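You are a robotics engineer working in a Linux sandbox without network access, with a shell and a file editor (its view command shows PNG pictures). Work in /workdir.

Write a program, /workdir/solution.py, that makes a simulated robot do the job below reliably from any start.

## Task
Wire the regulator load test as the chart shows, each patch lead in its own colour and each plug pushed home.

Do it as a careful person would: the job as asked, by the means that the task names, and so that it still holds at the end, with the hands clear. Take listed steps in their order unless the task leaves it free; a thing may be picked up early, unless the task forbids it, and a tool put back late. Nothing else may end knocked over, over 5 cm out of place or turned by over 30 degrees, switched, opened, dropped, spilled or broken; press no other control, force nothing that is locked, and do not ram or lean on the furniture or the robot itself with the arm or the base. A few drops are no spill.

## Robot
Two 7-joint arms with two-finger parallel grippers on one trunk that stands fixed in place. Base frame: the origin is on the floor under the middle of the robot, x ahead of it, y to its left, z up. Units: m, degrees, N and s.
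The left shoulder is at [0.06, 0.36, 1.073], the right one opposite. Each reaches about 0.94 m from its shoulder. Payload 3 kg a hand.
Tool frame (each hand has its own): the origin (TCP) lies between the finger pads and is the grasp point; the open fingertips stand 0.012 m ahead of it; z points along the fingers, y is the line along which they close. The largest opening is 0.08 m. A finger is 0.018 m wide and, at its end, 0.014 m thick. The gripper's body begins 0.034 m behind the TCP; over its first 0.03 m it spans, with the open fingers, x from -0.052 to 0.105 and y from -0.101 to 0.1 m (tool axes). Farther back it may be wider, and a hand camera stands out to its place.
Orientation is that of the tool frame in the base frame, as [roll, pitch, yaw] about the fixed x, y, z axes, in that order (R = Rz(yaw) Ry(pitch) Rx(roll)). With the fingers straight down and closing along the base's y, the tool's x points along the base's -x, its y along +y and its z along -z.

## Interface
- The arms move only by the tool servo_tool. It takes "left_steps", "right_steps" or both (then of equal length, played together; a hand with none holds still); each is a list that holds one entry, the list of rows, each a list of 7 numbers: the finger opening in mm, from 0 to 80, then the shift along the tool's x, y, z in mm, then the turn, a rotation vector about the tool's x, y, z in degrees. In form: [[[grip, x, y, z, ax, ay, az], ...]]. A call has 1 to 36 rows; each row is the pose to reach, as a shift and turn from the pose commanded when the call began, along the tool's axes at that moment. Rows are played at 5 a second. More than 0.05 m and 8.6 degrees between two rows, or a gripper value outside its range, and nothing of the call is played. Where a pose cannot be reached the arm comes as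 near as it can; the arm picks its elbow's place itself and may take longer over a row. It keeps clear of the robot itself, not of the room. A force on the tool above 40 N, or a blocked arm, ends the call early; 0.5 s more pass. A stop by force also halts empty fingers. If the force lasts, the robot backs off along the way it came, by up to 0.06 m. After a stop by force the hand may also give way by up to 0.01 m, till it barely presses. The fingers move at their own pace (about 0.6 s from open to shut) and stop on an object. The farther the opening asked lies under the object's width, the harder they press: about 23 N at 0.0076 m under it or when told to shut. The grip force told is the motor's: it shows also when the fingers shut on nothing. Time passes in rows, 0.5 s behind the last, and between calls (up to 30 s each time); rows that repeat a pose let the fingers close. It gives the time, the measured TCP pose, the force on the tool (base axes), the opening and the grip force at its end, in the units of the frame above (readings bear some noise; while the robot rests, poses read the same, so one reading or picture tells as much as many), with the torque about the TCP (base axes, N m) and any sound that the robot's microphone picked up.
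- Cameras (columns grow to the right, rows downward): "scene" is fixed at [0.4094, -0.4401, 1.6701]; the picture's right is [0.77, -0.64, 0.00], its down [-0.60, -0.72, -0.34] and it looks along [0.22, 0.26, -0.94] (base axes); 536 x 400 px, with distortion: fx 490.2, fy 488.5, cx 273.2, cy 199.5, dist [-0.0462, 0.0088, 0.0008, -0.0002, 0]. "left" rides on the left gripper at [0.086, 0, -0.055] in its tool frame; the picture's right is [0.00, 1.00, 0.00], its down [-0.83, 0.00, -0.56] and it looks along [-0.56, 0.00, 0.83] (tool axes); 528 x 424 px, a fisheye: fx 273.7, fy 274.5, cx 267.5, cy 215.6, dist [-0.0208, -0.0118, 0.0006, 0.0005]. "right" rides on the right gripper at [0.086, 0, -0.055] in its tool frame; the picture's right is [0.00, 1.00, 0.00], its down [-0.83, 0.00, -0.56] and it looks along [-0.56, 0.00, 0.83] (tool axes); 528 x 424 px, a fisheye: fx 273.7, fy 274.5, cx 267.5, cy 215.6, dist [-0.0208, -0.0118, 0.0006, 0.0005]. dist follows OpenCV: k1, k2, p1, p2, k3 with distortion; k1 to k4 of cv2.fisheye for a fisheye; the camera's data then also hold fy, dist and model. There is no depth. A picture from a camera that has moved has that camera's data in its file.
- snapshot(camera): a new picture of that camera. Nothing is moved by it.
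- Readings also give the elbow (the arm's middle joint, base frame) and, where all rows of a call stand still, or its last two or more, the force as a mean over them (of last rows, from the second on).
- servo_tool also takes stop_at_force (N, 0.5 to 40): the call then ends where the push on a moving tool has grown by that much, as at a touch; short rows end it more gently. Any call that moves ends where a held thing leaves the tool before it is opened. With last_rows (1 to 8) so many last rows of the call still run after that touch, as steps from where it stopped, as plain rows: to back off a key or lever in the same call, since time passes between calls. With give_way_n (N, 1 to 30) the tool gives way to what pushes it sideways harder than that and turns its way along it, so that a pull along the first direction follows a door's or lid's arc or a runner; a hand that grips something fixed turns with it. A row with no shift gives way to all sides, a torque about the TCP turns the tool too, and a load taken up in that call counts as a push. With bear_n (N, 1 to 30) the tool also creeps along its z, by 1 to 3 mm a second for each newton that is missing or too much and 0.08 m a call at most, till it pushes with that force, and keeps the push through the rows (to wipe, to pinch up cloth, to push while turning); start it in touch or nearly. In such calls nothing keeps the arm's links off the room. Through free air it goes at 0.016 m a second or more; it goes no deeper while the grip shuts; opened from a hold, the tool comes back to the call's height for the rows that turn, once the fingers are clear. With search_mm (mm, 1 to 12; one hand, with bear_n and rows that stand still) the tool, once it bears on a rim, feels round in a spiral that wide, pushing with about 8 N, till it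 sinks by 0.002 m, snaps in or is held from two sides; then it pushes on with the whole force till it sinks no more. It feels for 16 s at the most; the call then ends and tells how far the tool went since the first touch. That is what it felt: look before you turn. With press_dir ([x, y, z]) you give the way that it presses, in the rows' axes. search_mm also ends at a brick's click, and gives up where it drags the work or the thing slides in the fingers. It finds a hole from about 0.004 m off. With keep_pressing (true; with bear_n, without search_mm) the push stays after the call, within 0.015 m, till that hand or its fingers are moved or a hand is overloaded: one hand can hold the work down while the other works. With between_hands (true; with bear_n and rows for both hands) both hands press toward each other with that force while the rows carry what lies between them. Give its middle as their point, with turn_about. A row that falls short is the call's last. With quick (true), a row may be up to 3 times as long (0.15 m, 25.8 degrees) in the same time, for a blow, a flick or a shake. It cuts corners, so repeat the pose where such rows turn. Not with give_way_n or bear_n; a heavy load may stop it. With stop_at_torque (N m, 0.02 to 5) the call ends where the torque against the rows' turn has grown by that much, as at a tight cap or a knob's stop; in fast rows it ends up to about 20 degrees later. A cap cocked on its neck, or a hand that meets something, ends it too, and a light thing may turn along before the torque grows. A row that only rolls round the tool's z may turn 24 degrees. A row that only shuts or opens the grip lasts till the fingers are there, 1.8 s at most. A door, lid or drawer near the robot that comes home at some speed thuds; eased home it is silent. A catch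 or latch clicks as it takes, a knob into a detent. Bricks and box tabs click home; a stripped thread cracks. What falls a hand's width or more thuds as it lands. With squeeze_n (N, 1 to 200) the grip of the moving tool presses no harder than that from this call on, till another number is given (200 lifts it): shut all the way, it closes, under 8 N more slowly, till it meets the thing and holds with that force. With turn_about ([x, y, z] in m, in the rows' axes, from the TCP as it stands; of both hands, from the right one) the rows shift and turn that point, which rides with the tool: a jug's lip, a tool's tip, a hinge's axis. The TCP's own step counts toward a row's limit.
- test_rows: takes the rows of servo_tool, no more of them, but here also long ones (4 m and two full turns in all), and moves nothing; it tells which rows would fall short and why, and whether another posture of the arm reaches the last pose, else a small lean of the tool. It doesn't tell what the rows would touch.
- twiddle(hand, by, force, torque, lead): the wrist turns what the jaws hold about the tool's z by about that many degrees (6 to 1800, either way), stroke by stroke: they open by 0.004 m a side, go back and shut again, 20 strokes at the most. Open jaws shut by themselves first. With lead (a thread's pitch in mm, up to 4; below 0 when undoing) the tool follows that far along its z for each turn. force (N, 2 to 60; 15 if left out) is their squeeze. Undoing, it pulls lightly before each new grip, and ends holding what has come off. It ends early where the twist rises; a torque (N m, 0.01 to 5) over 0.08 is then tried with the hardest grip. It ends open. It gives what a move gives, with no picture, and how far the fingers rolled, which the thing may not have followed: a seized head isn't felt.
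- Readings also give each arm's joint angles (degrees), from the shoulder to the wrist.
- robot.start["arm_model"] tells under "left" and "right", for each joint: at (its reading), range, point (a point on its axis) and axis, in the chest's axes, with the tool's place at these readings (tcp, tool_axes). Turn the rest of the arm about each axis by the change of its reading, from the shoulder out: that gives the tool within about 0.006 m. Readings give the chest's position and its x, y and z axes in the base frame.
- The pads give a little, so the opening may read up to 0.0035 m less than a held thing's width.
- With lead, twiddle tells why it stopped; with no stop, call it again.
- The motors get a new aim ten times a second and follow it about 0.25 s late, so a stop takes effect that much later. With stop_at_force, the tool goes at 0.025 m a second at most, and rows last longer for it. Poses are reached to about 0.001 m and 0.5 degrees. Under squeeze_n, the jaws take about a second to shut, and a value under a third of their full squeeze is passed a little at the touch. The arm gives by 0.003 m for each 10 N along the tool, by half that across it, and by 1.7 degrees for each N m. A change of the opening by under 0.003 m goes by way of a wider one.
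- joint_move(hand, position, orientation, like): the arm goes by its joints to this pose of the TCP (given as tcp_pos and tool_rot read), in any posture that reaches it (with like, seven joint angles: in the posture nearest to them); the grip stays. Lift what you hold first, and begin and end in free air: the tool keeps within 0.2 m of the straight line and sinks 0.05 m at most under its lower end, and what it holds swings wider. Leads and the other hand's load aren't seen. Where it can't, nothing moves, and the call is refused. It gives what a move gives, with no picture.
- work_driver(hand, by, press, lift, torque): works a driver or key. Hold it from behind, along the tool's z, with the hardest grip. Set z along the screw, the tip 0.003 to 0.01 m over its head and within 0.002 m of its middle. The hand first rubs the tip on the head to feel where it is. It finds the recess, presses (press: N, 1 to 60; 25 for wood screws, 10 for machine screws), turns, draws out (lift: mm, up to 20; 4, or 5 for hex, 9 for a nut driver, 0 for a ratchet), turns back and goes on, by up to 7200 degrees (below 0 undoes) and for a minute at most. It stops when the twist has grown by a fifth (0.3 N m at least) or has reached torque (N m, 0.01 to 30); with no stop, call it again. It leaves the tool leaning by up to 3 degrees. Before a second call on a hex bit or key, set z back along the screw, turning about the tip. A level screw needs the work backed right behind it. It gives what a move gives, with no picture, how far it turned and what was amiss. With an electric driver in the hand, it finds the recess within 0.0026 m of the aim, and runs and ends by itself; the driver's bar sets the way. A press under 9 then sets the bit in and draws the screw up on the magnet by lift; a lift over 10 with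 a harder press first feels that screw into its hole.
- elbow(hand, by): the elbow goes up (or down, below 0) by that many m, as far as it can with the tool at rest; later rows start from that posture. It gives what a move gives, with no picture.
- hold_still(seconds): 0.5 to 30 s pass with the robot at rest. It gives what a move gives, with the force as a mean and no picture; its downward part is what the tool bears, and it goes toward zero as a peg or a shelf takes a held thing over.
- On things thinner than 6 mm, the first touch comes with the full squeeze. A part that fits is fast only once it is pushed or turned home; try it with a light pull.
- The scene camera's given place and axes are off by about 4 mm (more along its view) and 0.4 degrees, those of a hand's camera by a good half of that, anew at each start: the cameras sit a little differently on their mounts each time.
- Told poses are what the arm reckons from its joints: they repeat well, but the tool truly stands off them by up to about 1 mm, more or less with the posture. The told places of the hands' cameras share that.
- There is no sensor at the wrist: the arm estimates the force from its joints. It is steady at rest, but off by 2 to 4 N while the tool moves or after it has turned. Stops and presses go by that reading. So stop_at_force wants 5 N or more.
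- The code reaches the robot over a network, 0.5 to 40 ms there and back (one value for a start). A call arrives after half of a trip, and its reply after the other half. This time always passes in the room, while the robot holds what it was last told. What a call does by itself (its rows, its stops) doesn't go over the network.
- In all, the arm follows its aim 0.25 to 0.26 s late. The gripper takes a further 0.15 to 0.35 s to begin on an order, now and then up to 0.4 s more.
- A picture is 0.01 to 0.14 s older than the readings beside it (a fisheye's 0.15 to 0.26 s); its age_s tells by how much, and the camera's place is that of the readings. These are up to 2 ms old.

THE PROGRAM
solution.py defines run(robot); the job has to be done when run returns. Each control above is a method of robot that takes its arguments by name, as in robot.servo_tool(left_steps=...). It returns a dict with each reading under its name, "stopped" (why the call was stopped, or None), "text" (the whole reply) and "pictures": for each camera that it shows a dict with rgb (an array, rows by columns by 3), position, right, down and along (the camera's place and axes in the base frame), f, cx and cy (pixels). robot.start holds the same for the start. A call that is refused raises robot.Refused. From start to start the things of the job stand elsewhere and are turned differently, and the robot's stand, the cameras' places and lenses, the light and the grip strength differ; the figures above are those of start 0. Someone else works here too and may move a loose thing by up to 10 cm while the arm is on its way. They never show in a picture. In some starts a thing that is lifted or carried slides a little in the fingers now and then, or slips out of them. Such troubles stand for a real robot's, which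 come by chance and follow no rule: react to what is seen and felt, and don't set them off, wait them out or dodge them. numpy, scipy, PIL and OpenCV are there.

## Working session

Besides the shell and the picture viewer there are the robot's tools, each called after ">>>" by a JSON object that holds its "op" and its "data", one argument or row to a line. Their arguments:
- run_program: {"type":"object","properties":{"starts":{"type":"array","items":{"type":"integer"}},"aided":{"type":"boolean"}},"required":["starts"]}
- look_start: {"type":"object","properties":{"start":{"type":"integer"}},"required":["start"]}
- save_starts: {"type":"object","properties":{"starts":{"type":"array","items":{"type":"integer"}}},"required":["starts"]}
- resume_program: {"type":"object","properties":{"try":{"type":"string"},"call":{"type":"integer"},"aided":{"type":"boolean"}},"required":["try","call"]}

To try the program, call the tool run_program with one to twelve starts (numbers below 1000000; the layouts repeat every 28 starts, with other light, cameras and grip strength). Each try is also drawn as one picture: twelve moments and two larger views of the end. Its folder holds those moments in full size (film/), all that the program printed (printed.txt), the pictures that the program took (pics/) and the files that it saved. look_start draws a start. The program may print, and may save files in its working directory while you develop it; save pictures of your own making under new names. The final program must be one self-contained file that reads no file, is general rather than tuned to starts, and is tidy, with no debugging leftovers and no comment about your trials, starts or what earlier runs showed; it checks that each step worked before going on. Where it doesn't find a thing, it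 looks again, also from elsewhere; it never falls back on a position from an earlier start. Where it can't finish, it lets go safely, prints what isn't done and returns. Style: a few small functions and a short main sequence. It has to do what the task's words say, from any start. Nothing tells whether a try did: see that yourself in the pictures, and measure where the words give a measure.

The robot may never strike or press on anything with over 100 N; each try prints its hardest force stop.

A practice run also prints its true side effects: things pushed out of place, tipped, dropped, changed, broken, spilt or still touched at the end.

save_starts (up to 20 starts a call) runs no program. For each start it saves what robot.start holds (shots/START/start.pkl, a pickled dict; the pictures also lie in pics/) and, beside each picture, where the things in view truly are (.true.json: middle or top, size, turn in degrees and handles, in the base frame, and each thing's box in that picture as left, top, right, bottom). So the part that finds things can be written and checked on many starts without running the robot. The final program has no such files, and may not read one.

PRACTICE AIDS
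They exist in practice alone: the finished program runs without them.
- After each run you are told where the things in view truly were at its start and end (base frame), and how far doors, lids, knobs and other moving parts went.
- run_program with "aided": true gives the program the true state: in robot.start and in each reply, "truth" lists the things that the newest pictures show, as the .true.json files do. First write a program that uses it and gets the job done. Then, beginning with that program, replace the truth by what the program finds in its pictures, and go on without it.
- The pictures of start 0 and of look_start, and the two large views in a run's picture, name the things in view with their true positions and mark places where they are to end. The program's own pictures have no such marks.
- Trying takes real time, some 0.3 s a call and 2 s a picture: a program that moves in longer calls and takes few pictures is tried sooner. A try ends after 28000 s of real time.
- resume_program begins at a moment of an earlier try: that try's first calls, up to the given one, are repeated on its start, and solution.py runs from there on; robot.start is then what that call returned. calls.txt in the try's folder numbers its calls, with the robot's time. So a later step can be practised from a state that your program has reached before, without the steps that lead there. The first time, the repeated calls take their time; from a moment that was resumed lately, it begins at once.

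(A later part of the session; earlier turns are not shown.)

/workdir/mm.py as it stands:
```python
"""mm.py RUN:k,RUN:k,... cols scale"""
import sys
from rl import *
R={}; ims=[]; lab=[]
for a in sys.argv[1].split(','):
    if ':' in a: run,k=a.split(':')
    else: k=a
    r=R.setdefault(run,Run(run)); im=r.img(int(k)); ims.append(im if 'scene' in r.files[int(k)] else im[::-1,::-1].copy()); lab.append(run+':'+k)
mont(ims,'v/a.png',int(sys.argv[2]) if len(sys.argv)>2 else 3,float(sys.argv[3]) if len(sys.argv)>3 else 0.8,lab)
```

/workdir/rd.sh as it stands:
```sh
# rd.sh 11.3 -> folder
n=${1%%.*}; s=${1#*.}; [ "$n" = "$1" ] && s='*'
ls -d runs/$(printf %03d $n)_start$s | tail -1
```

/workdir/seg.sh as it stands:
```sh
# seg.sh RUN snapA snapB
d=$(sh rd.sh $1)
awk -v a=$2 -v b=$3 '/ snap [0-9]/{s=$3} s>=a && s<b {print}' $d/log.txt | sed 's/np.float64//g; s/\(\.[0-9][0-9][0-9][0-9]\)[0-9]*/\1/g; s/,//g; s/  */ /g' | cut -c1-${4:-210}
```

>>> {"op": "run_program", "data": {
  "starts": [2016,2018,2019,2021,2022,2026,2027,2031,2034,2035,2036,2043]
}}

```text
start 2016: the program ran to its end; ended at 1317 s after 894 calls; force stops 0; side effects: none; picture: runs/057_start2016/film.png
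truly, at the start (base frame, m): yellow patch lead middle [0.675, -0.072, 0.767]; yellow patch plug middle [0.636, -0.048, 0.756], turned -93.0 degrees; yellow patch plug middle [0.634, -0.092, 0.756], turned -92.0 degrees; green patch lead middle [0.593, -0.174, 0.753]; green patch plug middle [0.497, -0.157, 0.756], turned -86.0 degrees; green patch plug middle [0.5, -0.201, 0.756], turned -86.0 degrees; black patch lead middle [0.655, -0.264, 0.757]; black patch plug middle [0.571, -0.237, 0.756], turned -65.0 degrees; black patch plug middle [0.589, -0.277, 0.756], turned -65.0 degrees; red patch lead middle [0.584, -0.413, 0.753]; red patch plug middle [0.512, -0.347, 0.756], turned -119.0 degrees; red patch plug middle [0.491, -0.386, 0.756], turned -119.0 degrees; blue patch lead middle [0.668, -0.459, 0.759]; blue patch plug middle [0.595, -0.471, 0.756], turned -60.0 degrees; blue patch plug middle [0.617, -0.509, 0.756], turned -60.0 degrees; logic analyser middle [0.59, 0.13, 0.758], turned 7.0 degrees
truly, at the end (base frame, m): yellow patch lead middle [0.708, -0.168, 0.832]; yellow patch plug middle [0.714, -0.11, 0.799], turned -135.0 degrees; yellow patch plug middle [0.714, -0.271, 0.799], turned -90.0 degrees; green patch lead middle [0.718, -0.39, 0.815]; green patch plug middle [0.714, -0.391, 0.799], turned -90.0 degrees; green patch plug middle [0.714, -0.45, 0.799], turned 136.0 degrees; black patch lead middle [0.751, -0.291, 0.853]; black patch plug middle [0.714, -0.212, 0.799], turned -90.0 degrees; black patch plug middle [0.714, -0.311, 0.799], turned -90.0 degrees; red patch lead middle [0.716, -0.148, 0.818]; red patch plug middle [0.714, -0.07, 0.799], turned 45.0 degrees; red patch plug middle [0.714, -0.172, 0.799], turned -90.0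 degrees; blue patch lead middle [0.731, -0.421, 0.831]; blue patch plug middle [0.714, -0.351, 0.799], turned -46.0 degrees; blue patch plug middle [0.714, -0.49, 0.799], turned -90.0 degrees; brown kit box left front ear middle [0.531, 0.441, 0.751], turned to -0.0 degrees (shut 90.0, open 0.0)
truly, parts that move: brown kit box left front ear turns from 90 (shut) to 0 (open) degrees: -0 at the start, -0 to -0 on the way, -0 at the end
SUM z [] 0
SUM cpu 76 calls 894 pics 92 bla+ bla+ red+ red+ yel+ yel+ gre+ gre+ blu- blu- blu+ blu+

start 2018: the program ran to its end; ended at 981 s after 685 calls; force stops 0; side effects: none; picture: runs/057_start2018/film.png
truly, at the start (base frame, m): yellow patch lead middle [0.605, -0.115, 0.753]; yellow patch plug middle [0.545, -0.139, 0.756], turned -91.0 degrees; yellow patch plug middle [0.544, -0.183, 0.756], turned -91.0 degrees; green patch lead middle [0.573, -0.209, 0.755]; green patch plug middle [0.543, -0.233, 0.756], turned -86.0 degrees; green patch plug middle [0.546, -0.277, 0.756], turned -86.0 degrees; black patch lead middle [0.547, -0.288, 0.753]; black patch plug middle [0.457, -0.269, 0.756], turned -99.0 degrees; black patch plug middle [0.45, -0.313, 0.756], turned -99.0 degrees; red patch lead middle [0.543, -0.389, 0.753]; red patch plug middle [0.449, -0.364, 0.756], turned -92.0 degrees; red patch plug middle [0.448, -0.408, 0.756], turned -92.0 degrees; blue patch lead middle [0.572, -0.476, 0.753]; blue patch plug middle [0.483, -0.516, 0.756], turned -53.0 degrees; blue patch plug middle [0.51, -0.551, 0.756], turned -53.0 degrees; logic analyser middle [0.54, 0.13, 0.758], turned 7.0 degrees
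truly, at the end (base frame, m): yellow patch lead middle [0.666, -0.178, 0.835]; yellow patch plug middle [0.664, -0.11, 0.799], turned -90.0 degrees; yellow patch plug middle [0.664, -0.271, 0.799], turned -45.0 degrees; green patch lead middle [0.681, -0.376, 0.833]; green patch plug middle [0.664, -0.391, 0.799], turned -89.0 degrees; green patch plug middle [0.664, -0.45, 0.799], turned -89.0 degrees; black patch lead middle [0.708, -0.247, 0.863]; black patch plug middle [0.664, -0.212, 0.799], turned -135.0 degrees; black patch plug middle [0.664, -0.311, 0.799], turned -89.0 degrees; red patch lead middle [0.707, -0.116, 0.866]; red patch plug middle [0.664, -0.07, 0.799], turned -90.0 degrees; red patch plug middle [0.664, -0.172, 0.799], turned -91.0 degrees; blue patch lead middle [0.674, -0.435, 0.837]; blue patch plug middle [0.664, -0.351, 0.799], turned -90.0 degrees; blue patch plug middle [0.664, -0.49, 0.799], turned -45.0 degrees; brown kit box left front ear middle [0.481, 0.441, 0.751], turned to -0.0 degrees (shut 90.0, open 0.0)
truly, parts that move: brown kit box left front ear turns from 90 (shut) to 0 (open) degrees: -0 at the start, -0 to -0 on the way, -0 at the end
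SUM z [] 0
SUM cpu 68 calls 685 pics 79 bla+ bla+ red+ red- red+ yel+ yel+ gre+ gre+ blu+ blu+

start 2019: the program ran to its end; ended at 925 s after 639 calls; force stops 0; side effects: none; picture: runs/057_start2019/film.png
truly, at the start (base frame, m): yellow patch lead middle [0.635, 0.006, 0.753]; yellow patch plug middle [0.569, 0.078, 0.756], turned -124.0 degrees; yellow patch plug middle [0.544, 0.042, 0.756], turned -124.0 degrees; green patch lead middle [0.622, -0.075, 0.753]; green patch plug middle [0.535, -0.031, 0.756], turned -104.0 degrees; green patch plug middle [0.525, -0.074, 0.756], turned -104.0 degrees; black patch lead middle [0.702, -0.17, 0.758]; black patch plug middle [0.614, -0.135, 0.756], turned -77.0 degrees; black patch plug middle [0.624, -0.178, 0.756], turned -77.0 degrees; red patch lead middle [0.629, -0.178, 0.753]; red patch plug middle [0.531, -0.18, 0.756], turned -76.0 degrees; red patch plug middle [0.542, -0.223, 0.756], turned -76.0 degrees; blue patch lead middle [0.726, -0.502, 0.753]; blue patch plug middle [0.651, -0.44, 0.756], turned -116.0 degrees; blue patch plug middle [0.631, -0.48, 0.756], turned -116.0 degrees; logic analyser middle [0.64, 0.23, 0.758], turned 7.0 degrees
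truly, at the end (base frame, m): yellow patch lead middle [0.746, -0.107, 0.834]; yellow patch plug middle [0.764, -0.01, 0.799], turned 45.0 degrees; yellow patch plug middle [0.764, -0.171, 0.799], turned -91.0 degrees; green patch lead middle [0.816, -0.326, 0.846]; green patch plug middle [0.764, -0.291, 0.799], turned -90.0 degrees; green patch plug middle [0.764, -0.35, 0.799], turned -79.0 degrees; black patch lead middle [0.787, -0.187, 0.874]; black patch plug middle [0.764, -0.112, 0.799], turned -90.0 degrees; black patch plug middle [0.764, -0.211, 0.799], turned -90.0 degrees; red patch lead middle [0.758, -0.045, 0.814]; red patch plug middle [0.764, 0.03, 0.799], turned 135.0 degrees; red patch plug middle [0.764, -0.072, 0.799], turned -90.0 degrees; blue patch lead middle [0.808, -0.317, 0.851]; blue patch plug middle [0.764, -0.251, 0.799], turned -90.0 degrees; blue patch plug middle [0.764, -0.39, 0.799], turned 0.0 degrees; brown kit box inner wall middle [0.537, 0.43, 0.751], turned to 0.0 degrees (shut 90.0, open 0.0)
truly, parts that move: brown kit box inner wall turns from 90 (shut) to 0 (open) degrees: 0 at the start, 0 to 0 on the way, 0 at the end
SUM z [] 0
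SUM cpu 70 calls 639 pics 76 bla+ bla+ red+ red+ yel+ yel+ gre+ gre+ blu+ blu+

start 2021: the program ran to its end; ended at 1637 s after 1081 calls; force stops 0; side effects: none; picture: runs/057_start2021/film.png
truly, at the start (base frame, m): yellow patch lead middle [0.614, 0.003, 0.756]; yellow patch plug middle [0.573, 0.022, 0.756], turned -96.0 degrees; yellow patch plug middle [0.568, -0.022, 0.756], turned -96.0 degrees; green patch lead middle [0.618, -0.113, 0.757]; green patch plug middle [0.573, -0.109, 0.756], turned -82.0 degrees; green patch plug middle [0.58, -0.153, 0.756], turned -82.0 degrees; black patch lead middle [0.558, -0.249, 0.754]; black patch plug middle [0.475, -0.196, 0.756], turned -110.0 degrees; black patch plug middle [0.463, -0.238, 0.756], turned -109.0 degrees; red patch lead middle [0.564, -0.299, 0.754]; red patch plug middle [0.474, -0.295, 0.756], turned -78.0 degrees; red patch plug middle [0.466, -0.324, 0.756], turned -84.0 degrees; blue patch lead middle [0.555, -0.51, 0.753]; blue patch plug middle [0.492, -0.435, 0.756], turned -127.0 degrees; blue patch plug middle [0.466, -0.471, 0.756], turned -127.0 degrees; logic analyser middle [0.54, 0.18, 0.758], turned 7.0 degrees
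truly, at the end (base frame, m): yellow patch lead middle [0.663, -0.135, 0.845]; yellow patch plug middle [0.664, -0.06, 0.799], turned -134.0 degrees; yellow patch plug middle [0.664, -0.221, 0.799], turned -90.0 degrees; green patch lead middle [0.662, -0.396, 0.825]; green patch plug middle [0.664, -0.4, 0.799], turned -88.0 degrees; green patch plug middle [0.664, -0.341, 0.8], turned 179.0 degrees; black patch lead middle [0.708, -0.203, 0.864]; black patch plug middle [0.664, -0.162, 0.799], turned -98.0 degrees; black patch plug middle [0.664, -0.261, 0.799], turned -88.0 degrees; red patch lead middle [0.657, -0.085, 0.817]; red patch plug middle [0.664, -0.02, 0.799], turned -135.0 degrees; red patch plug middle [0.664, -0.122, 0.799], turned 91.0 degrees; blue patch lead middle [0.666, -0.382, 0.824]; blue patch plug middle [0.664, -0.301, 0.799], turned -91.0 degrees; blue patch plug middle [0.664, -0.44, 0.799], turned -45.0 degrees; brown kit box left front ear middle [0.481, 0.491, 0.751], turned to -0.0 degrees (shut 90.0, open 0.0)
truly, parts that move: brown kit box left front ear turns from 90 (shut) to 0 (open) degrees: -0 at the start, -0 to -0 on the way, -0 at the end
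SUM z [] 0
SUM cpu 93 calls 1081 pics 113 bla+ bla+ red- red- red+ red+ yel+ yel+ gre+ gre- gre- gre- gre- gre- gre+ blu+ blu+

start 2022: the program ran to its end; ended at 1218 s after 874 calls; force stops 1, the hardest at 40 N; side effects: none; picture: runs/057_start2022/film.png
truly, at the start (base frame, m): yellow patch lead middle [0.626, 0.058, 0.753]; yellow patch plug middle [0.533, 0.03, 0.756], turned -60.0 degrees; yellow patch plug middle [0.554, -0.008, 0.756], turned -60.0 degrees; green patch lead middle [0.526, -0.071, 0.753]; green patch plug middle [0.429, -0.061, 0.756], turned -83.0 degrees; green patch plug middle [0.434, -0.104, 0.756], turned -83.0 degrees; black patch lead middle [0.607, -0.233, 0.753]; black patch plug middle [0.537, -0.219, 0.756], turned -89.0 degrees; black patch plug middle [0.537, -0.263, 0.756], turned -89.0 degrees; red patch lead middle [0.583, -0.329, 0.753]; red patch plug middle [0.491, -0.311, 0.756], turned -86.0 degrees; red patch plug middle [0.494, -0.355, 0.756], turned -86.0 degrees; blue patch lead middle [0.604, -0.506, 0.753]; blue patch plug middle [0.52, -0.458, 0.756], turned -107.0 degrees; blue patch plug middle [0.507, -0.5, 0.756], turned -107.0 degrees; fuse pack middle [0.66, 0.175, 0.758], turned -4.0 degrees
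truly, at the end (base frame, m): yellow patch lead middle [0.669, -0.157, 0.826]; yellow patch plug middle [0.664, -0.06, 0.799], turned 136.0 degrees; yellow patch plug middle [0.664, -0.221, 0.799], turned -90.0 degrees; green patch lead middle [0.705, -0.354, 0.828]; green patch plug middle [0.664, -0.341, 0.799], turned -90.0 degrees; green patch plug middle [0.664, -0.4, 0.799], turned 45.0 degrees; black patch lead middle [0.665, -0.237, 0.815]; black patch plug middle [0.664, -0.162, 0.799], turned 134.0 degrees; black patch plug middle [0.664, -0.261, 0.799], turned -91.0 degrees; red patch lead middle [0.708, -0.078, 0.861]; red patch plug middle [0.664, -0.02, 0.799], turned -90.0 degrees; red patch plug middle [0.664, -0.122, 0.799], turned -90.0 degrees; blue patch lead middle [0.709, -0.367, 0.844]; blue patch plug middle [0.664, -0.301, 0.799], turned -91.0 degrees; blue patch plug middle [0.664, -0.44, 0.799], turned -44.0 degrees; brown kit box left front ear middle [0.481, 0.491, 0.751], turned to -0.0 degrees (shut 90.0, open 0.0)
truly, parts that move: brown kit box left front ear turns from 90 (shut) to 0 (open) degrees: -0 at the start, -0 to -0 on the way, -0 at the end
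SUM z [] 0
SUM cpu 73 calls 874 pics 86 bla+ bla+ red+ red+ yel+ yel+ gre+ gre+ blu- blu+ blu+

start 2026: the program ran to its end; ended at 2400 s after 1868 calls; force stops 1, the hardest at 40 N; side effects: lt yellow lead b is still touched; lt blue lead is still touched; picture: runs/057_start2026/film.png
truly, at the start (base frame, m): yellow patch lead middle [0.646, -0.041, 0.753]; yellow patch plug middle [0.568, 0.018, 0.756], turned -114.0 degrees; yellow patch plug middle [0.55, -0.023, 0.756], turned -114.0 degrees; green patch lead middle [0.693, -0.142, 0.755]; green patch plug middle [0.629, -0.068, 0.756], turned -113.0 degrees; green patch plug middle [0.612, -0.107, 0.756], turned -114.0 degrees; black patch lead middle [0.702, -0.184, 0.754]; black patch plug middle [0.636, -0.16, 0.756], turned -102.0 degrees; black patch plug middle [0.627, -0.203, 0.756], turned -102.0 degrees; red patch lead middle [0.699, -0.29, 0.753]; red patch plug middle [0.632, -0.274, 0.756], turned -109.0 degrees; red patch plug middle [0.618, -0.315, 0.756], turned -109.0 degrees; blue patch lead middle [0.692, -0.465, 0.774]; blue patch plug middle [0.682, -0.445, 0.756], turned -127.0 degrees; blue patch plug middle [0.655, -0.48, 0.756], turned -127.0 degrees; logic analyser middle [0.64, 0.23, 0.758], turned 7.0 degrees
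truly, at the end (base frame, m): yellow patch lead middle [0.758, -0.108, 0.822]; yellow patch plug middle [0.764, -0.01, 0.799], turned 0.0 degrees; yellow patch plug middle [0.764, -0.171, 0.799], turned -91.0 degrees; green patch lead middle [0.813, -0.325, 0.846]; green patch plug middle [0.764, -0.291, 0.799], turned -111.0 degrees; green patch plug middle [0.764, -0.35, 0.799], turned -90.0 degrees; black patch lead middle [0.78, -0.141, 0.86]; black patch plug middle [0.764, -0.112, 0.799], turned -55.0 degrees; black patch plug middle [0.764, -0.211, 0.799], turned -90.0 degrees; red patch lead middle [0.73, -0.013, 0.802]; red patch plug middle [0.764, 0.03, 0.799], turned 89.0 degrees; red patch plug middle [0.764, -0.072, 0.799], turned -90.0 degrees; blue patch lead middle [0.764, -0.311, 0.821]; blue patch plug middle [0.765, -0.251, 0.799], turned -90.0 degrees; blue patch plug middle [0.764, -0.39, 0.799], turned -90.0 degrees; wiring chart middle [0.988, -0.276, 0.883], turned -99.0 degrees
truly, parts that move: brown kit box inner wall turns from 90 (shut) to 0 (open) degrees: 0 at the start, 0 to 0 on the way, 0 at the end
SUM crash Traceback (most recent call last):
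  File "solution.py", line 1405, in run
    try: _run(_P)
         ~~~~^^^^
  File "solution.py", line 1338, in run
    inspect(hand, bench)
    ~~~~~~~^^^^^^^^^^^^^
  File "solution.py", line 1325, in inspect
    attempt(recheck, hand, bench, colour, name)
    ~~~~~~~^^^^^^^^^^^^^^^^^^^^^^^^^^^^^^^^^^^^
  File "solution.py", line 1304, in attempt
    step(hand, bench, colour, *details)
    ~~~~^^^^^^^^^^^^^^^^^^^^^^^^^^^^^^^
  File "solution.py", line 1251, in recheck
    out = gauge(hand, bench, colour, name)
  File "solution.py", line 1170, in gauge
    push(hand)
    ~~~~^^^^^^
  File "solution.py", line 1126, in push
    hand.nudge(np.r_[np.clip(side, -8, 8) * 0.13, -np.clip((25 - down) / 5, 0, 2.5)])
    ~~~~~~~~~~^^^^^^^^^^^^^^^^^^^^^^^^^^^^^^^^^^^^^^^^^^^^^^^^^^^^^^^^^^^^^^^^^^^^^^^
  File "solution.py", line 635, in nudge
    stopped = self.play([np.r_[shift @ self.rot, 0, 0, 0]])
  File "solution.py", line 616, in play
    return self.read(self.robot.servo_tool(**self.steps(rows), **options))
                     ~~~~~~~~~~~~~~~~~~~~~^^^^^^^^^^^^^^^^^^^^^^^^^^^^^^^
  File "solution.py", line 1359, in call
    if s.last["time_s"] > 2400 and name != "snapshot": raise TimeoutError
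                                                       ^^^^^^^^^^^^^^^^^^
TimeoutError

SUM z [] 0
SUM cpu 102 calls 1868 pics 147 bla+ bla+ red+ red+ yel+ yel- yel+ gre+ gre+ blu- blu+ blu+ yel- yel+

start 2027: the program ran to its end; ended at 1049 s after 698 calls; force stops 0; side effects: none; picture: runs/057_start2027/film.png
truly, at the start (base frame, m): yellow patch lead middle [0.576, -0.09, 0.753]; yellow patch plug middle [0.481, -0.063, 0.756], turned -83.0 degrees; yellow patch plug middle [0.486, -0.107, 0.756], turned -83.0 degrees; green patch lead middle [0.597, -0.185, 0.753]; green patch plug middle [0.52, -0.148, 0.756], turned -100.0 degrees; green patch plug middle [0.512, -0.191, 0.756], turned -100.0 degrees; black patch lead middle [0.52, -0.231, 0.753]; black patch plug middle [0.424, -0.206, 0.756], turned -83.0 degrees; black patch plug middle [0.429, -0.25, 0.756], turned -83.0 degrees; red patch lead middle [0.571, -0.379, 0.753]; red patch plug middle [0.482, -0.338, 0.756], turned -101.0 degrees; red patch plug middle [0.473, -0.381, 0.756], turned -101.0 degrees; blue patch lead middle [0.603, -0.497, 0.76]; blue patch plug middle [0.554, -0.471, 0.756], turned -88.0 degrees; blue patch plug middle [0.555, -0.515, 0.756], turned -88.0 degrees; logic analyser middle [0.54, 0.13, 0.758], turned 7.0 degrees
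truly, at the end (base frame, m): yellow patch lead middle [0.669, -0.201, 0.822]; yellow patch plug middle [0.664, -0.11, 0.799], turned -135.0 degrees; yellow patch plug middle [0.664, -0.271, 0.799], turned -89.0 degrees; green patch lead middle [0.671, -0.401, 0.816]; green patch plug middle [0.664, -0.391, 0.799], turned -90.0 degrees; green patch plug middle [0.664, -0.45, 0.799], turned 0.0 degrees; black patch lead middle [0.704, -0.267, 0.818]; black patch plug middle [0.664, -0.212, 0.799], turned 179.0 degrees; black patch plug middle [0.664, -0.311, 0.799], turned -92.0 degrees; red patch lead middle [0.671, -0.151, 0.819]; red patch plug middle [0.664, -0.07, 0.799], turned 90.0 degrees; red patch plug middle [0.664, -0.172, 0.799], turned -92.0 degrees; blue patch lead middle [0.671, -0.426, 0.854]; blue patch plug middle [0.664, -0.351, 0.799], turned -90.0 degrees; blue patch plug middle [0.664, -0.49, 0.799], turned -45.0 degrees; brown kit box left front ear middle [0.481, 0.441, 0.751], turned to -0.0 degrees (shut 90.0, open 0.0)
truly, parts that move: brown kit box left front ear turns from 90 (shut) to 0 (open) degrees: -0 at the start, -0 to -0 on the way, -0 at the end
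SUM z [] 0
SUM cpu 67 calls 698 pics 82 bla+ bla+ red+ red- red- red+ yel+ yel+ gre+ gre+ blu+ blu+

start 2031: the program ran to its end; ended at 1339 s after 918 calls; force stops 0; side effects: none; picture: runs/057_start2031/film.png
truly, at the start (base frame, m): yellow patch lead middle [0.702, 0.048, 0.756]; yellow patch plug middle [0.623, 0.1, 0.756], turned -80.0 degrees; yellow patch plug middle [0.63, 0.057, 0.756], turned -80.0 degrees; green patch lead middle [0.69, -0.086, 0.753]; green patch plug middle [0.606, -0.054, 0.756], turned -95.0 degrees; green patch plug middle [0.602, -0.098, 0.756], turned -95.0 degrees; black patch lead middle [0.696, -0.191, 0.753]; black patch plug middle [0.614, -0.187, 0.756], turned -86.0 degrees; black patch plug middle [0.617, -0.231, 0.756], turned -86.0 degrees; red patch lead middle [0.7, -0.291, 0.761]; red patch plug middle [0.659, -0.264, 0.756], turned -96.0 degrees; red patch plug middle [0.654, -0.307, 0.756], turned -96.0 degrees; blue patch lead middle [0.678, -0.372, 0.753]; blue patch plug middle [0.587, -0.405, 0.756], turned -57.0 degrees; blue patch plug middle [0.611, -0.442, 0.756], turned -57.0 degrees; logic analyser middle [0.64, 0.23, 0.758], turned 7.0 degrees
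truly, at the end (base frame, m): yellow patch lead middle [0.759, -0.106, 0.82]; yellow patch plug middle [0.764, -0.01, 0.799], turned -179.0 degrees; yellow patch plug middle [0.764, -0.171, 0.799], turned -92.0 degrees; green patch lead middle [0.771, -0.311, 0.815]; green patch plug middle [0.764, -0.291, 0.799], turned -89.0 degrees; green patch plug middle [0.764, -0.35, 0.799], turned 0.0 degrees; black patch lead middle [0.807, -0.15, 0.824]; black patch plug middle [0.764, -0.112, 0.799], turned -93.0 degrees; black patch plug middle [0.764, -0.211, 0.799], turned -89.0 degrees; red patch lead middle [0.751, -0.012, 0.831]; red patch plug middle [0.764, -0.072, 0.799], turned 91.0 degrees; red patch plug middle [0.764, 0.03, 0.799], turned -179.0 degrees; blue patch lead middle [0.777, -0.334, 0.834]; blue patch plug middle [0.764, -0.251, 0.799], turned -91.0 degrees; blue patch plug middle [0.764, -0.39, 0.799], turned -88.0 degrees; brown kit box inner wall middle [0.537, 0.43, 0.751], turned to 0.0 degrees (shut 90.0, open 0.0)
truly, parts that move: brown kit box inner wall turns from 90 (shut) to 0 (open) degrees: 0 at the start, 0 to 0 on the way, 0 at the end
SUM z [] 0
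SUM cpu 100 calls 918 pics 115 bla+ bla+ red+ red- red- red+ yel+ yel+ gre+ gre+ blu+ blu+ red+

start 2034: the program ran to its end; ended at 1059 s after 683 calls; force stops 1, the hardest at 40 N; side effects: none; picture: runs/057_start2034/film.png
truly, at the start (base frame, m): yellow patch lead middle [0.701, -0.022, 0.757]; yellow patch plug middle [0.673, 0.02, 0.756], turned -122.0 degrees; yellow patch plug middle [0.649, -0.017, 0.756], turned -122.0 degrees; green patch lead middle [0.659, -0.1, 0.753]; green patch plug middle [0.574, -0.053, 0.756], turned -106.0 degrees; green patch plug middle [0.562, -0.095, 0.756], turned -106.0 degrees; black patch lead middle [0.691, -0.203, 0.753]; black patch plug middle [0.618, -0.138, 0.756], turned -99.0 degrees; black patch plug middle [0.611, -0.181, 0.756], turned -99.0 degrees; red patch lead middle [0.659, -0.31, 0.753]; red patch plug middle [0.575, -0.26, 0.756], turned -108.0 degrees; red patch plug middle [0.562, -0.302, 0.756], turned -108.0 degrees; blue patch lead middle [0.692, -0.396, 0.753]; blue patch plug middle [0.602, -0.387, 0.756], turned -82.0 degrees; blue patch plug middle [0.609, -0.43, 0.756], turned -82.0 degrees; logic analyser middle [0.64, 0.23, 0.758], turned 7.0 degrees
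truly, at the end (base frame, m): yellow patch lead middle [0.757, -0.086, 0.845]; yellow patch plug middle [0.764, -0.01, 0.799], turned -90.0 degrees; yellow patch plug middle [0.764, -0.171, 0.799], turned -91.0 degrees; green patch lead middle [0.815, -0.32, 0.838]; green patch plug middle [0.764, -0.291, 0.799], turned -90.0 degrees; green patch plug middle [0.764, -0.35, 0.799], turned -45.0 degrees; black patch lead middle [0.799, -0.18, 0.822]; black patch plug middle [0.764, -0.112, 0.799], turned 135.0 degrees; black patch plug middle [0.764, -0.211, 0.8], turned -90.0 degrees; red patch lead middle [0.77, -0.045, 0.82]; red patch plug middle [0.764, 0.03, 0.799], turned 44.0 degrees; red patch plug middle [0.764, -0.072, 0.799], turned -90.0 degrees; blue patch lead middle [0.771, -0.321, 0.829]; blue patch plug middle [0.764, -0.251, 0.799], turned -90.0 degrees; blue patch plug middle [0.764, -0.39, 0.799], turned -45.0 degrees; brown kit box inner wall middle [0.537, 0.43, 0.751], turned to 0.0 degrees (shut 90.0, open 0.0)
truly, parts that move: brown kit box inner wall turns from 90 (shut) to 0 (open) degrees: 0 at the start, 0 to 0 on the way, 0 at the end
SUM z [] 0
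SUM cpu 67 calls 683 pics 80 bla+ bla+ red+ red+ yel+ yel- yel- yel- yel+ gre+ gre+ blu+ blu+

start 2035: the program ran to its end; ended at 1022 s after 679 calls; force stops 0; side effects: none; picture: runs/057_start2035/film.png
truly, at the start (base frame, m): yellow patch lead middle [0.674, 0.06, 0.753]; yellow patch plug middle [0.585, 0.021, 0.756], turned -53.0 degrees; yellow patch plug middle [0.611, -0.014, 0.756], turned -53.0 degrees; green patch lead middle [0.715, -0.087, 0.759]; green patch plug middle [0.668, -0.092, 0.756], turned -112.0 degrees; green patch plug middle [0.651, -0.133, 0.756], turned -112.0 degrees; black patch lead middle [0.628, -0.15, 0.753]; black patch plug middle [0.533, -0.12, 0.756], turned -74.0 degrees; black patch plug middle [0.545, -0.162, 0.756], turned -74.0 degrees; red patch lead middle [0.626, -0.255, 0.753]; red patch plug middle [0.531, -0.235, 0.756], turned -89.0 degrees; red patch plug middle [0.532, -0.279, 0.756], turned -89.0 degrees; blue patch lead middle [0.703, -0.48, 0.753]; blue patch plug middle [0.617, -0.434, 0.756], turned -106.0 degrees; blue patch plug middle [0.606, -0.476, 0.756], turned -106.0 degrees; logic analyser middle [0.64, 0.23, 0.758], turned 7.0 degrees
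truly, at the end (base frame, m): yellow patch lead middle [0.755, -0.125, 0.836]; yellow patch plug middle [0.764, -0.01, 0.799], turned 135.0 degrees; yellow patch plug middle [0.764, -0.172, 0.799], turned -92.0 degrees; green patch lead middle [0.761, -0.287, 0.817]; green patch plug middle [0.764, -0.291, 0.799], turned -90.0 degrees; green patch plug middle [0.764, -0.35, 0.799], turned 90.0 degrees; black patch lead middle [0.743, -0.166, 0.817]; black patch plug middle [0.764, -0.112, 0.799], turned 135.0 degrees; black patch plug middle [0.764, -0.21, 0.799], turned -90.0 degrees; red patch lead middle [0.77, -0.036, 0.819]; red patch plug middle [0.764, 0.03, 0.799], turned -167.0 degrees; red patch plug middle [0.764, -0.072, 0.799], turned -92.0 degrees; blue patch lead middle [0.768, -0.329, 0.825]; blue patch plug middle [0.764, -0.251, 0.8], turned -89.0 degrees; blue patch plug middle [0.764, -0.39, 0.799], turned -1.0 degrees; brown kit box inner wall middle [0.537, 0.43, 0.751], turned to 0.0 degrees (shut 90.0, open 0.0)
truly, parts that move: brown kit box inner wall turns from 90 (shut) to 0 (open) degrees: 0 at the start, 0 to 0 on the way, 0 at the end
SUM z [] 0
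SUM cpu 72 calls 679 pics 78 bla+ bla+ red+ red+ yel+ yel+ gre- gre+ gre+ blu+ blu+

start 2036: the program ran to its end; ended at 1449 s after 914 calls; force stops 0; side effects: none; picture: runs/057_start2036/film.png
truly, at the start (base frame, m): yellow patch lead middle [0.705, 0.064, 0.763]; yellow patch plug middle [0.655, 0.055, 0.756], turned -57.0 degrees; yellow patch plug middle [0.679, 0.018, 0.756], turned -57.0 degrees; green patch lead middle [0.634, -0.053, 0.753]; green patch plug middle [0.538, -0.035, 0.756], turned -87.0 degrees; green patch plug middle [0.54, -0.079, 0.756], turned -87.0 degrees; black patch lead middle [0.644, -0.209, 0.753]; black patch plug middle [0.556, -0.169, 0.756], turned -101.0 degrees; black patch plug middle [0.547, -0.212, 0.756], turned -101.0 degrees; red patch lead middle [0.707, -0.272, 0.754]; red patch plug middle [0.632, -0.271, 0.756], turned -83.0 degrees; red patch plug middle [0.637, -0.314, 0.756], turned -83.0 degrees; blue patch lead middle [0.701, -0.388, 0.753]; blue patch plug middle [0.627, -0.414, 0.756], turned -70.0 degrees; blue patch plug middle [0.642, -0.455, 0.756], turned -70.0 degrees; logic analyser middle [0.64, 0.23, 0.758], turned 7.0 degrees
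truly, at the end (base frame, m): yellow patch lead middle [0.739, -0.088, 0.827]; yellow patch plug middle [0.764, -0.171, 0.799], turned 135.0 degrees; yellow patch plug middle [0.764, -0.01, 0.799], turned -90.0 degrees; green patch lead middle [0.751, -0.301, 0.824]; green patch plug middle [0.764, -0.35, 0.799], turned 91.0 degrees; green patch plug middle [0.764, -0.291, 0.799], turned -89.0 degrees; black patch lead middle [0.813, -0.166, 0.82]; black patch plug middle [0.764, -0.112, 0.799], turned -134.0 degrees; black patch plug middle [0.764, -0.211, 0.799], turned -92.0 degrees; red patch lead middle [0.778, -0.004, 0.821]; red patch plug middle [0.764, 0.03, 0.799], turned -91.0 degrees; red patch plug middle [0.764, -0.072, 0.799], turned 0.0 degrees; blue patch lead middle [0.767, -0.316, 0.82]; blue patch plug middle [0.764, -0.251, 0.799], turned -89.0 degrees; blue patch plug middle [0.764, -0.39, 0.799], turned -45.0 degrees; brown kit box inner wall middle [0.537, 0.43, 0.751], turned to 0.0 degrees (shut 90.0, open 0.0)
truly, parts that move: brown kit box inner wall turns from 90 (shut) to 0 (open) degrees: 0 at the start, 0 to 0 on the way, 0 at the end
SUM z [] 0
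SUM cpu 157 calls 914 pics 117 bla+ bla+ red+ red+ yel+ yel- yel- yel- yel- yel- yel+ gre- gre+ gre+ blu+ blu+

start 2043: the program ran to its end; ended at 976 s after 658 calls; force stops 0; side effects: none; picture: runs/057_start2043/film.png
truly, at the start (base frame, m): yellow patch lead middle [0.699, 0.019, 0.753]; yellow patch plug middle [0.649, 0.105, 0.756], turned -119.0 degrees; yellow patch plug middle [0.628, 0.066, 0.756], turned -119.0 degrees; green patch lead middle [0.633, -0.103, 0.753]; green patch plug middle [0.541, -0.079, 0.756], turned -95.0 degrees; green patch plug middle [0.537, -0.123, 0.756], turned -95.0 degrees; black patch lead middle [0.697, -0.169, 0.753]; black patch plug middle [0.614, -0.136, 0.756], turned -86.0 degrees; black patch plug middle [0.617, -0.18, 0.756], turned -86.0 degrees; red patch lead middle [0.704, -0.277, 0.754]; red patch plug middle [0.629, -0.269, 0.756], turned -82.0 degrees; red patch plug middle [0.635, -0.312, 0.756], turned -82.0 degrees; blue patch lead middle [0.637, -0.381, 0.753]; blue patch plug middle [0.545, -0.349, 0.756], turned -96.0 degrees; blue patch plug middle [0.541, -0.393, 0.756], turned -96.0 degrees; logic analyser middle [0.64, 0.23, 0.758], turned 7.0 degrees
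truly, at the end (base frame, m): yellow patch lead middle [0.757, -0.126, 0.832]; yellow patch plug middle [0.764, -0.01, 0.799], turned 135.0 degrees; yellow patch plug middle [0.764, -0.172, 0.799], turned -91.0 degrees; green patch lead middle [0.776, -0.302, 0.82]; green patch plug middle [0.764, -0.291, 0.799], turned -89.0 degrees; green patch plug middle [0.764, -0.35, 0.799], turned 0.0 degrees; black patch lead middle [0.777, -0.171, 0.823]; black patch plug middle [0.764, -0.112, 0.799], turned 135.0 degrees; black patch plug middle [0.764, -0.21, 0.799], turned -92.0 degrees; red patch lead middle [0.801, -0.022, 0.844]; red patch plug middle [0.764, 0.03, 0.799], turned -91.0 degrees; red patch plug middle [0.764, -0.072, 0.799], turned -45.0 degrees; blue patch lead middle [0.776, -0.328, 0.833]; blue patch plug middle [0.764, -0.251, 0.799], turned -90.0 degrees; blue patch plug middle [0.764, -0.39, 0.799], turned -42.0 degrees; brown kit box inner wall middle [0.537, 0.43, 0.751], turned to 0.0 degrees (shut 90.0, open 0.0)
truly, parts that move: brown kit box inner wall turns from 90 (shut) to 0 (open) degrees: 0 at the start, 0 to 0 on the way, 0 at the end
SUM z [] 0
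SUM cpu 71 calls 658 pics 79 bla+ bla+ red- red+ red+ yel+ yel+ gre+ gre+ blu+ blu+
```

```bash
cd /workdir && cmp main.py main_v13.py && W=1500 python3 at.py 57.2026 all | sed 's#/-/#/#g'
```

```text
--- 57.2026
0 + [0-13] bla R(-134,-23,755;-13,-2)(-125,20,756;-13,-1) G0.0/g22/l42/t50 C.74 G-0.7/g22/l40/t50 H.66(0.6)/.60(2.3) pk0.9,6.3 push7:15.2:18S bla:.04/0.9 push8:14.6:23 bla:.03/0.6
1 + [14-20] bla R(-101,6,759;-22,5) G0.3/g22/l55/t30 C.69 G-0.5/g22/l48/t30 lay H.62(0.5)/.57(2.3) pk6.5 push9:15.0:22S bla:.0/0.7 push7:15.1:21 bla:.85/0.3
2 + [21-27] red R(-143,-136,756;-20,-2)(-129,-95,756;-20,-1) G0.0/g22/l42/t50 C.79 G-0.7/g22/l40/t50 H.60(1.0)/.53(-1.4) pk6.4 push9:15.6:21S red:.92/0.8 push7:14.8:22 red:.9/0.2
3 + [28-34] red R(-123,15,759;75,14) G0.3/g22/l56/t20 C.78 G-0.4/g22/l54/t20 lay H.51(0.4)/.45(4.9) pk0.3,7.8 push10:14.7:22S red:.93/1.1 push9:14.7:23 red:.89/0.5
4 + [35-41] yel R(-194,197,756;-24,1)(-211,157,756;-25,-1) G0.0/g22/l41/t50 C.78 G-0.7/g22/l40/t50 H.59(-0.0)/.53(5.0) pk-1.2,6.3 push9:14.7:21S yel:.91/1.2 push9:14.5:23 yel:.93/0.5
5 - [42-49] yel R(-117,-139,756;69,-1) G0.6/g22/l71/t20 C.8 G-0.0/g22/l70/t20 lay H.56(1.7)/.50(2.9) pk-0.6,6.5 push10:12.8:23 push10:13.3:24 H.59(-0.5)/.57(9.0) pk6.9 str20.9 push11:14.7:22 push11:15.2:21 H.34(3.3)/.35(20.0) pk8.5 str-6.4 push9:14.9:21 push11:18.1:22 H.28(-1.0)/.32(50.0) lay
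6 + [50-66] yel R(-191,20,756;50,-1) G0.2/g22/l51/t40 C.77 G-0.5/g22/l50/t40 lay H.51(-0.8)/.45(-1.8) pk-0.3,-0.8,1.5 sea10.0 push7:13.7:19S push6:13.3:20S yel:.88/3.2 push9:14.2:22 yel:.87/3.3 POP H.55(0.1)/.56(-2.9) pk-0.3,5.3 push10:14.0:22 push9:12.3:22 H.62(1.1)/.62(-2.1) pk1.7,6.5 push10:14.2:21S push8:14.1:20S yel:.86/2.6 push8:13.9:22 yel:.87/3.0 POP H.62(0.0)/.61(0.9) pk-0.2,1.0 sea10.3 push8:14.4:20S yel:.88/2.5 push8:14.3:22 yel:.88/2.4 POP H.59(0.0)/.59(5.3) pk5.0 push10:13.9:22S push6:12.7:19S yel:.86/2.7 push8:14.5:22 yel:.89/2.8
7 + [67-73] gre R(-152,74,757;-50,-4)(-131,103,756;-46,2) G0.6/g22/l64/t30 C.77 G-0.1/g22/l70/t20 lay H.51(3.0)/.45(0.0) pk-0.5,0.8 sea9.3 push8:15.1:21S gre:.94/0.7 push9:15.0:23 gre:.93/0.5
8 + [74-79] gre R(-104,-181,759;36,14) G0.3/g22/l56/t20 C.77 G-0.6/g22/l43/t30 lay H.48(0.6)/.43(-8.0) pk1.8,0.2 sea10.6 push11:16.5:23S gre:.88/0.6
9 - [80-83] blu R(-101,-304,756;-37,1) G6.1/g61/l99/t-10 C.65 G5.8/g61/l100/t-10 STOP#1023:the_force_on_the_tool_passe
10 + [84-90] blu R(-91,-300,757;-58,-1)(-70,-264,757;-44,2) G0.9/g22/l88/t0 C.69 G0.3/g22/l90/t0 lay H.51(3.7)/.51(-4.1) pk1.0,1.2,1.1,1.2,1.1,1.1,4.1 sea7.7 str-19.9 push7:22.8:14S blu:.94/1.8 push7:15.4:21 blu:.94/0.3
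11 + [91-96] blu R(-98,-124,756;-9,-2) G0.9/g22/l72/t20 C.74 G0.0/g22/l70/t20 lay H.59(1.8)/.53(3.7) pk-1.0,6.4 push8:14.5:19S blu:.94/0.5
12 - [97-126] yel bla:.94/0.6 bla:.02/0.4 red:.69/1.2 red:.89/0.7 push9:15.5:22 red:.89/0.6 red:.8/1.1 red:.8/0.4 yel:.89/3.2 push7:13.8:21 yel:.88/2.4 POP H.61(-0.6)/.60(-1.0) pk-2.9,-0.3,-0.5,-0.7,-0.5,-3.8,-2.5 sea9.5 push10:13.7:22 push7:12.7:21 H.62(0.9)/.62(-0.6) pk4.9 sea10.2 push12:13.5:23 push9:12.2:22 H.57(1.6)/.57(2.4) pk4.9 sea10.6 push11:13.8:24 push9:12.2:22 H.61(1.2)/.60(3.2) pk1.1,-0.7 push11:13.7:22 push7:11.5:21 H.62(2.1)/.61(6.7) pk1.1,0.5,-0.5 push11:13.7:22 push8:12.9:22 lay yel:.77/2.3 yel:.91/0.6 gre:.87/0.5 gre:.92/0.5 blu:.9/0.7 blu:.93/0.5 blu:.7/0.9 blu:.95/0.7 push8:15.3:23 blu:.94/0.4 R(-146,131,757;24,-1) G0.4/g22/l61/t30 C.72 G-0.0/g22/l73/t30 lay H.51(-0.5)/.45(-0.1) pk1.2,-0.7 sea9.4 push8:13.0:21 push7:12.6:21S yel:.88/3.3 push7:12.3:22 yel:.87/3.1 POP H.54(0.5)/.55(3.7) pk8.2 str23.1 push13:16.5:22 push8:13.1:22 H.30(4.0)/.35(74.4) BLOCKED:get_clear>go>go_straight CAUGHT[-0.14,0.17,0.92,-10.0] BLOCKED:get_clear>go>go_straight CAUGHT[-0.16,0.17,0.83,30.0] lay
13 + [127-133] yel R(-174,108,756;29,0) G0.3/g22/l50/t40 C.76 G-0.3/g22/l59/t40 lay H.52(-1.0)/.44(11.1) pk5.7 push10:15.2:22S yel:.92/1.0 push7:14.9:21 yel:.88/0.5
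14 - [134-146] end bla:.92/0.4 bla:.02/0.1 red:.68/1.1 red:.86/1.3 push10:15.3:23 red:.89/0.8 red:.83/1.1 red:.86/0.9 push9:15.3:23 red:.9/0.4 yel:.88/0.8 yel:.88/0.5 yel:.68/3.6 yel:.81/0.7 File"solution.py",line1405,inrun try:_run(_P) ~~~~^^^^ File"solution.py",line1338,inrun inspect(hand,bench) ~~~~~~~^^^^^^^^^^^^^ File"solution.py",line1325,ininspect attempt(recheck,hand,bench,colour,name) ~~~~~~~^^^^^^^^^^^^^^^^^^^^^^^^^^^^^^^^^ File"solution.py",line1304,inattempt step(hand,bench,colour,*details) ~~~~^^^^^^^^^^^^^^^^^^^^^^^^^^^^^^^ File"solution.py",line1251,inrecheck out=gauge(hand,bench,colour,name) File"solution.py",line1170,ingauge push(hand) ~~~~^^^^^^ File"solution.py",line1126,inpush hand.nudge(np.r_[np.clip(side,-8,8)*0.13 ~~~~~~~~~~^^^^^^^^^^^^^^^^^^^^^^^^^^^^^^ File"solution.py",line635,innudge stopped=self.play([np.r_[shift@self.rot, File"solution.py",line616,inplay returnself.read(self.robot.servo_tool(** ~~~~~~~~~~~~~~~~~~~~~^^^^^^^^^^^^^^^^^^^ File"solution.py",line1359,incall ifs.last["time_s"]>2400andname!="snapsho ^^^^^^^^^^^^^^^^^^ TimeoutError
```

```bash
cd /workdir && W=170 python3 at.py 57.2016,57.2021,57.2022,57.2031,57.2034,57.2036 | sed 's#/-/#/#g'
```

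```text
--- 57.2016
8 - [55-58] blu R(-95,-232,757;34,-1)(-99,-215,757;50,2) G2.8/g17/l68/t20 C.67 G2.2/g13/l70/t20 THIN52 lay
9 - [59-66] blu R(-141,-229,756;15,-1)(-95,-248,756;6,-1) G0.8/g22/l71/t20 C.75 G0.1/g22/l70/t20 lay H.56(2.2)/.50(3.4) pk-3.5,-4.1,1.5,-0.4 push8:14.0:20S push7:15.0:20S blu
10 + [67-75] blu R(-194,-76,758;0,5)(-58,-178,756;114,0) G0.1/g22/l45/t40 C.76 G-0.5/g22/l46/t40 lay H.56(-0.4)/.50(11.9) pk0.4,-1.1 sea9.5 push7:12.5:22 push8:14.6:22S blu:.8
12 - [83-91] end bla:.9/-1.1 bla:.91/-0.9 red:.67/-0.9 red:.7/0.6 yel:.79/-0.7 yel:.85/-0.5 gre:.56/5.3 gre:.57/5.1 push6:-0.9:22 gre:.57/6.5 gre:.82/-0.4 
--- 57.2021
2 - [19-22] red R(-192,-100,757;76,-4)(-206,-85,756;41,0) G2.0/g17/l44/t50 C.65 G1.5/g17/l54/t50 THIN10 lay
3 - [23-26] red R(-178,-102,757;-35,-1)(-189,-119,758;1,-12) G2.0/g17/l41/t50 C.65 G1.3/g17/l43/t40 THIN12 lay
8 + [51-59] gre R(-87,121,756;8,-3)(-80,78,755;11,0) G0.6/g22/l73/t20 C.74 G-0.1/g22/l70/t20 lay H.47(1.3)/.40(22.0) pk6.5 push6:13.7:18S push4:12.8:18S gre:.82/1.9 push7:1
9 - [60-61] gre R(-35,-136,763;-8,23) rake
10 - [62-69] gre R(-35,-136,763;-7,23) G0.7/g22/l77/t-10 C.67 G2.6/g17/l70/t0 C.68 G1.8/g22/l78/t-10 lay H.49(-0.1)/.49(5.3) pk4.3 sea7.3 str-5.9 push15:15.3:22S POP gre:.14/-
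11 - [70-74] gre THUD R(-121,-189,756;4,-3) G0.2/g22/l53/t40 C.49 G1.7/g27/l60/t30 lay H.42(-7.0)/.42(14.2) lay
12 - [75-84] gre R(-147,-145,756;-16,2) G0.0/g22/l38/t50 C.54 G1.7/g22/l70/t20 C.72 G3.0/g22/l55/t30 lay H.51(1.5)/.45(0.9) pk0.9,-0.3 sea10.2 push10:15.8:20S gre:.86/1.7 pu
13 - [85-87] gre gre:.79/0.0 POP H.46(0.3)/.45(0.1) pk1.1,0.2 sea11.0 str3.8 push11:15.3:23S gre:.75/-0.6
17 - [106-112] end bla:.87/-1.1 bla:.91/-0.8 red:.66/-0.1 red:.76/0.3 yel:.82/0.0 yel:.83/-0.6 gre:.77/-0.6 gre:.77/-0.1 blu:.82/-0.9 blu:.66/-0.5
--- 57.2022
8 - [57-60] blu R(-145,-248,756;-10,0)(-154,-271,756;-17,0) G3.2/g17/l80/t10 C.76 G2.4/g17/l80/t10 THIN61 lay STOP#591:the_force_on_the_tool_passe
9 + [61-72] blu R(-167,-214,756;-14,0)(-161,-271,756;-6,0) G0.6/g22/l70/t20 C.78 G-0.0/g22/l70/t20 lay H.58(1.3)/.51(-0.1) pk1.7,-0.6 sea9.7 push12:15.3:17S blu:.78/8.0 pus
11 - [79-85] end bla:.91/-0.4 bla:.97/-0.2 red:.68/0.3 red:.77/-0.8 yel:.83/0.0 yel:.83/-0.1 gre:.85/-0.4 gre:.87/-0.4 blu:.84/0.0 blu:.68/-0.4
--- 57.2031
3 - [25-49] red R R R R R R R R R R R R(13,139,800;146,84) G1.0/g22/l34/t-40 C.72 G1.1/g25/l32/t-30 C.71 G1.7/g25/l40/t-40 lay BLOCKED:set_on_table>go>go_straight BLOCKED:get
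4 - [50-49] red BLOCKED:look_from>go>go_straight
5 + [50-55] red POP R(-121,100,756;144,1) G1.5/g22/l39/t50 C.77 G0.3/g22/l34/t50 lay H.48(3.1)/.42(2.8) pk1.5,-0.0 push8:16.0:18S red:.92/-0.4
13 - [106-114] end bla:.86/-0.5 bla:.99/-0.5 red:.69/-0.6 red:.77/-0.1 yel:.87/-0.2 yel:.73/-0.7 gre:.87/-0.2 gre:.61/2.6 gre:.57/1.6 push9:15.5:22 gre:.85/-
--- 57.2034
5 - [37-38] yel R(-31,130,774;-53,51) rake STOP#338:the_force_on_the_tool_passe
6 - [39-40] yel R(-32,127,773;-49,52) rake
7 - [41-42] yel R(-32,114,775;-38,56) rake
13 - [73-79] end bla:.97/-0.9 bla:.97/-0.4 red:.68/-0.4 red:.71/-0.7 yel:.84/-0.2 yel:.82/-0.4 gre:.7/-1.4 gre:.59/-2.0 blu:.89/-0.6 blu:.68/-0.7
--- 57.2036
5 - [38-54] yel R R R(27,37,801;137,74) R R(-24,67,788;28,56) R(28,36,800;138,74) R R R R R(-30,22,778;-78,76) R(26,37,802;109,77) G2.1/g26/l37/t-30 BLOCKED:pick>look_closely
6 - [55-60] yel R R R(25,37,802;163,59) G5.4/g21/l-41/t10 C.5
7 - [61-66] yel R R R(18,37,793;180,-5) G6.0/g22/l-95/t0 C.74
8 - [67-72] yel R R R(19,37,793;-180,-6) G7.1/g22/l-96/t0 C.74
9 - [73-75] yel yel:.81/-0.2 POP H.57(-1.2)/.56(2.9) pk5.6 push7:16.3:16S yel:.83/-0.8
11 - [82-85] gre R(-240,120,756;-13,-1)(-224,145,756;-2,-1) G2.0/g17/l41/t50 C.78 G1.3/g17/l40/t50 THIN56 lay
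16 - [110-116] end bla:.94/-0.6 bla:.98/-0.8 red:.69/-0.6 red:.8/-1.0 yel:.71/-0.3 yel:.82/-0.9 gre:.68/-0.6 gre:.77/-0.8 blu:.87/-0.7 blu:.67/-0.3
```

```bash
cd /workdir && python3 mm.py 57.2026:46,54,55,57,61,63,122,131,133 3 0.9; sh seg.sh 57.2022 60 61 150 | head -14
```

```text
 #584 snap 60
 close blue 0.76 [ 0.5166 -0.4777 0.7564] [-9.3 1.2]
 grasp cost 2.46 [ 0.5486 -0.483 0.7634] gap 17 lean 80 tilt 10
 #585 t816 servo [0.5487 -0.4835 0.7793] [179.8 -10.0 170.7] F [0.7 -0.7 1.1] gap 0.0169 q [-17 28 2 128 -3 34 -2] {'stop_at_force': 12} 
 THIN61
 #586 t818 servo [0.5483 -0.4832 0.764] [179.9 -10.0 170.6] F [0.9 1.1 -0.6] gap 0.0169 q [-16 30 2 128 -3 33 -2] {'stop_at_force': 8} stopped in row 
 #587 t820 servo [0.5483 -0.4832 0.764] [179.9 -10.0 170.6] F [0.9 1.5 -0.8] gap 0.0038 q [-16 30 2 128 -3 33 -2] 
 #588 t822 servo [0.5486 -0.4825 0.8042] [179.9 -9.9 170.6] F [-1.8 -0.4 -0.2] gap 0.0038 q [-16 24 2 129 -3 37 -2] {'stop_at_force': 10} 
 lay [ 0.525 -0.452 0.764] [-180. -10. 165.]
 #589 t825 servo [0.5249 -0.4521 0.8034] [179.9 -9.9 170.6] F [0.3 -1.4 -1.0] gap 0.0038 q [-15 21 3 135 -3 34 0] {'stop_at_force': 10} 
 #590 t826 joint [0.5249 -0.4522 0.7893] [-179.8 -10.1 164.7] F [0.1 -0.3 -0.1] gap 0.0038 q [-18 23 6 134 -4 33 7] 
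 #591 t828 servo [0.5254 -0.453 0.7642] [179.7 -10.0 165.3] F [0.1 -0.5 1.3] gap 0.0038 q [-18 27 6 133 -4 30 6] {'stop_at_force': 10} stopped in row 
 #592 t829 servo [0.5254 -0.453 0.7642] [179.7 -10.0 165.3] F [-0.1 -0.6 1.8] gap 0.0197 q [-18 27 6 133 -4 30 6] 
 #593 t833 servo [0.5248 -0.4528 0.8397] [179.7 -10.0 165.3] F [-0.4 0.7 -1.2] gap 0.0197 q [-19 16 7 135 -2 39 4] {'stop_at_force': 10} 
```

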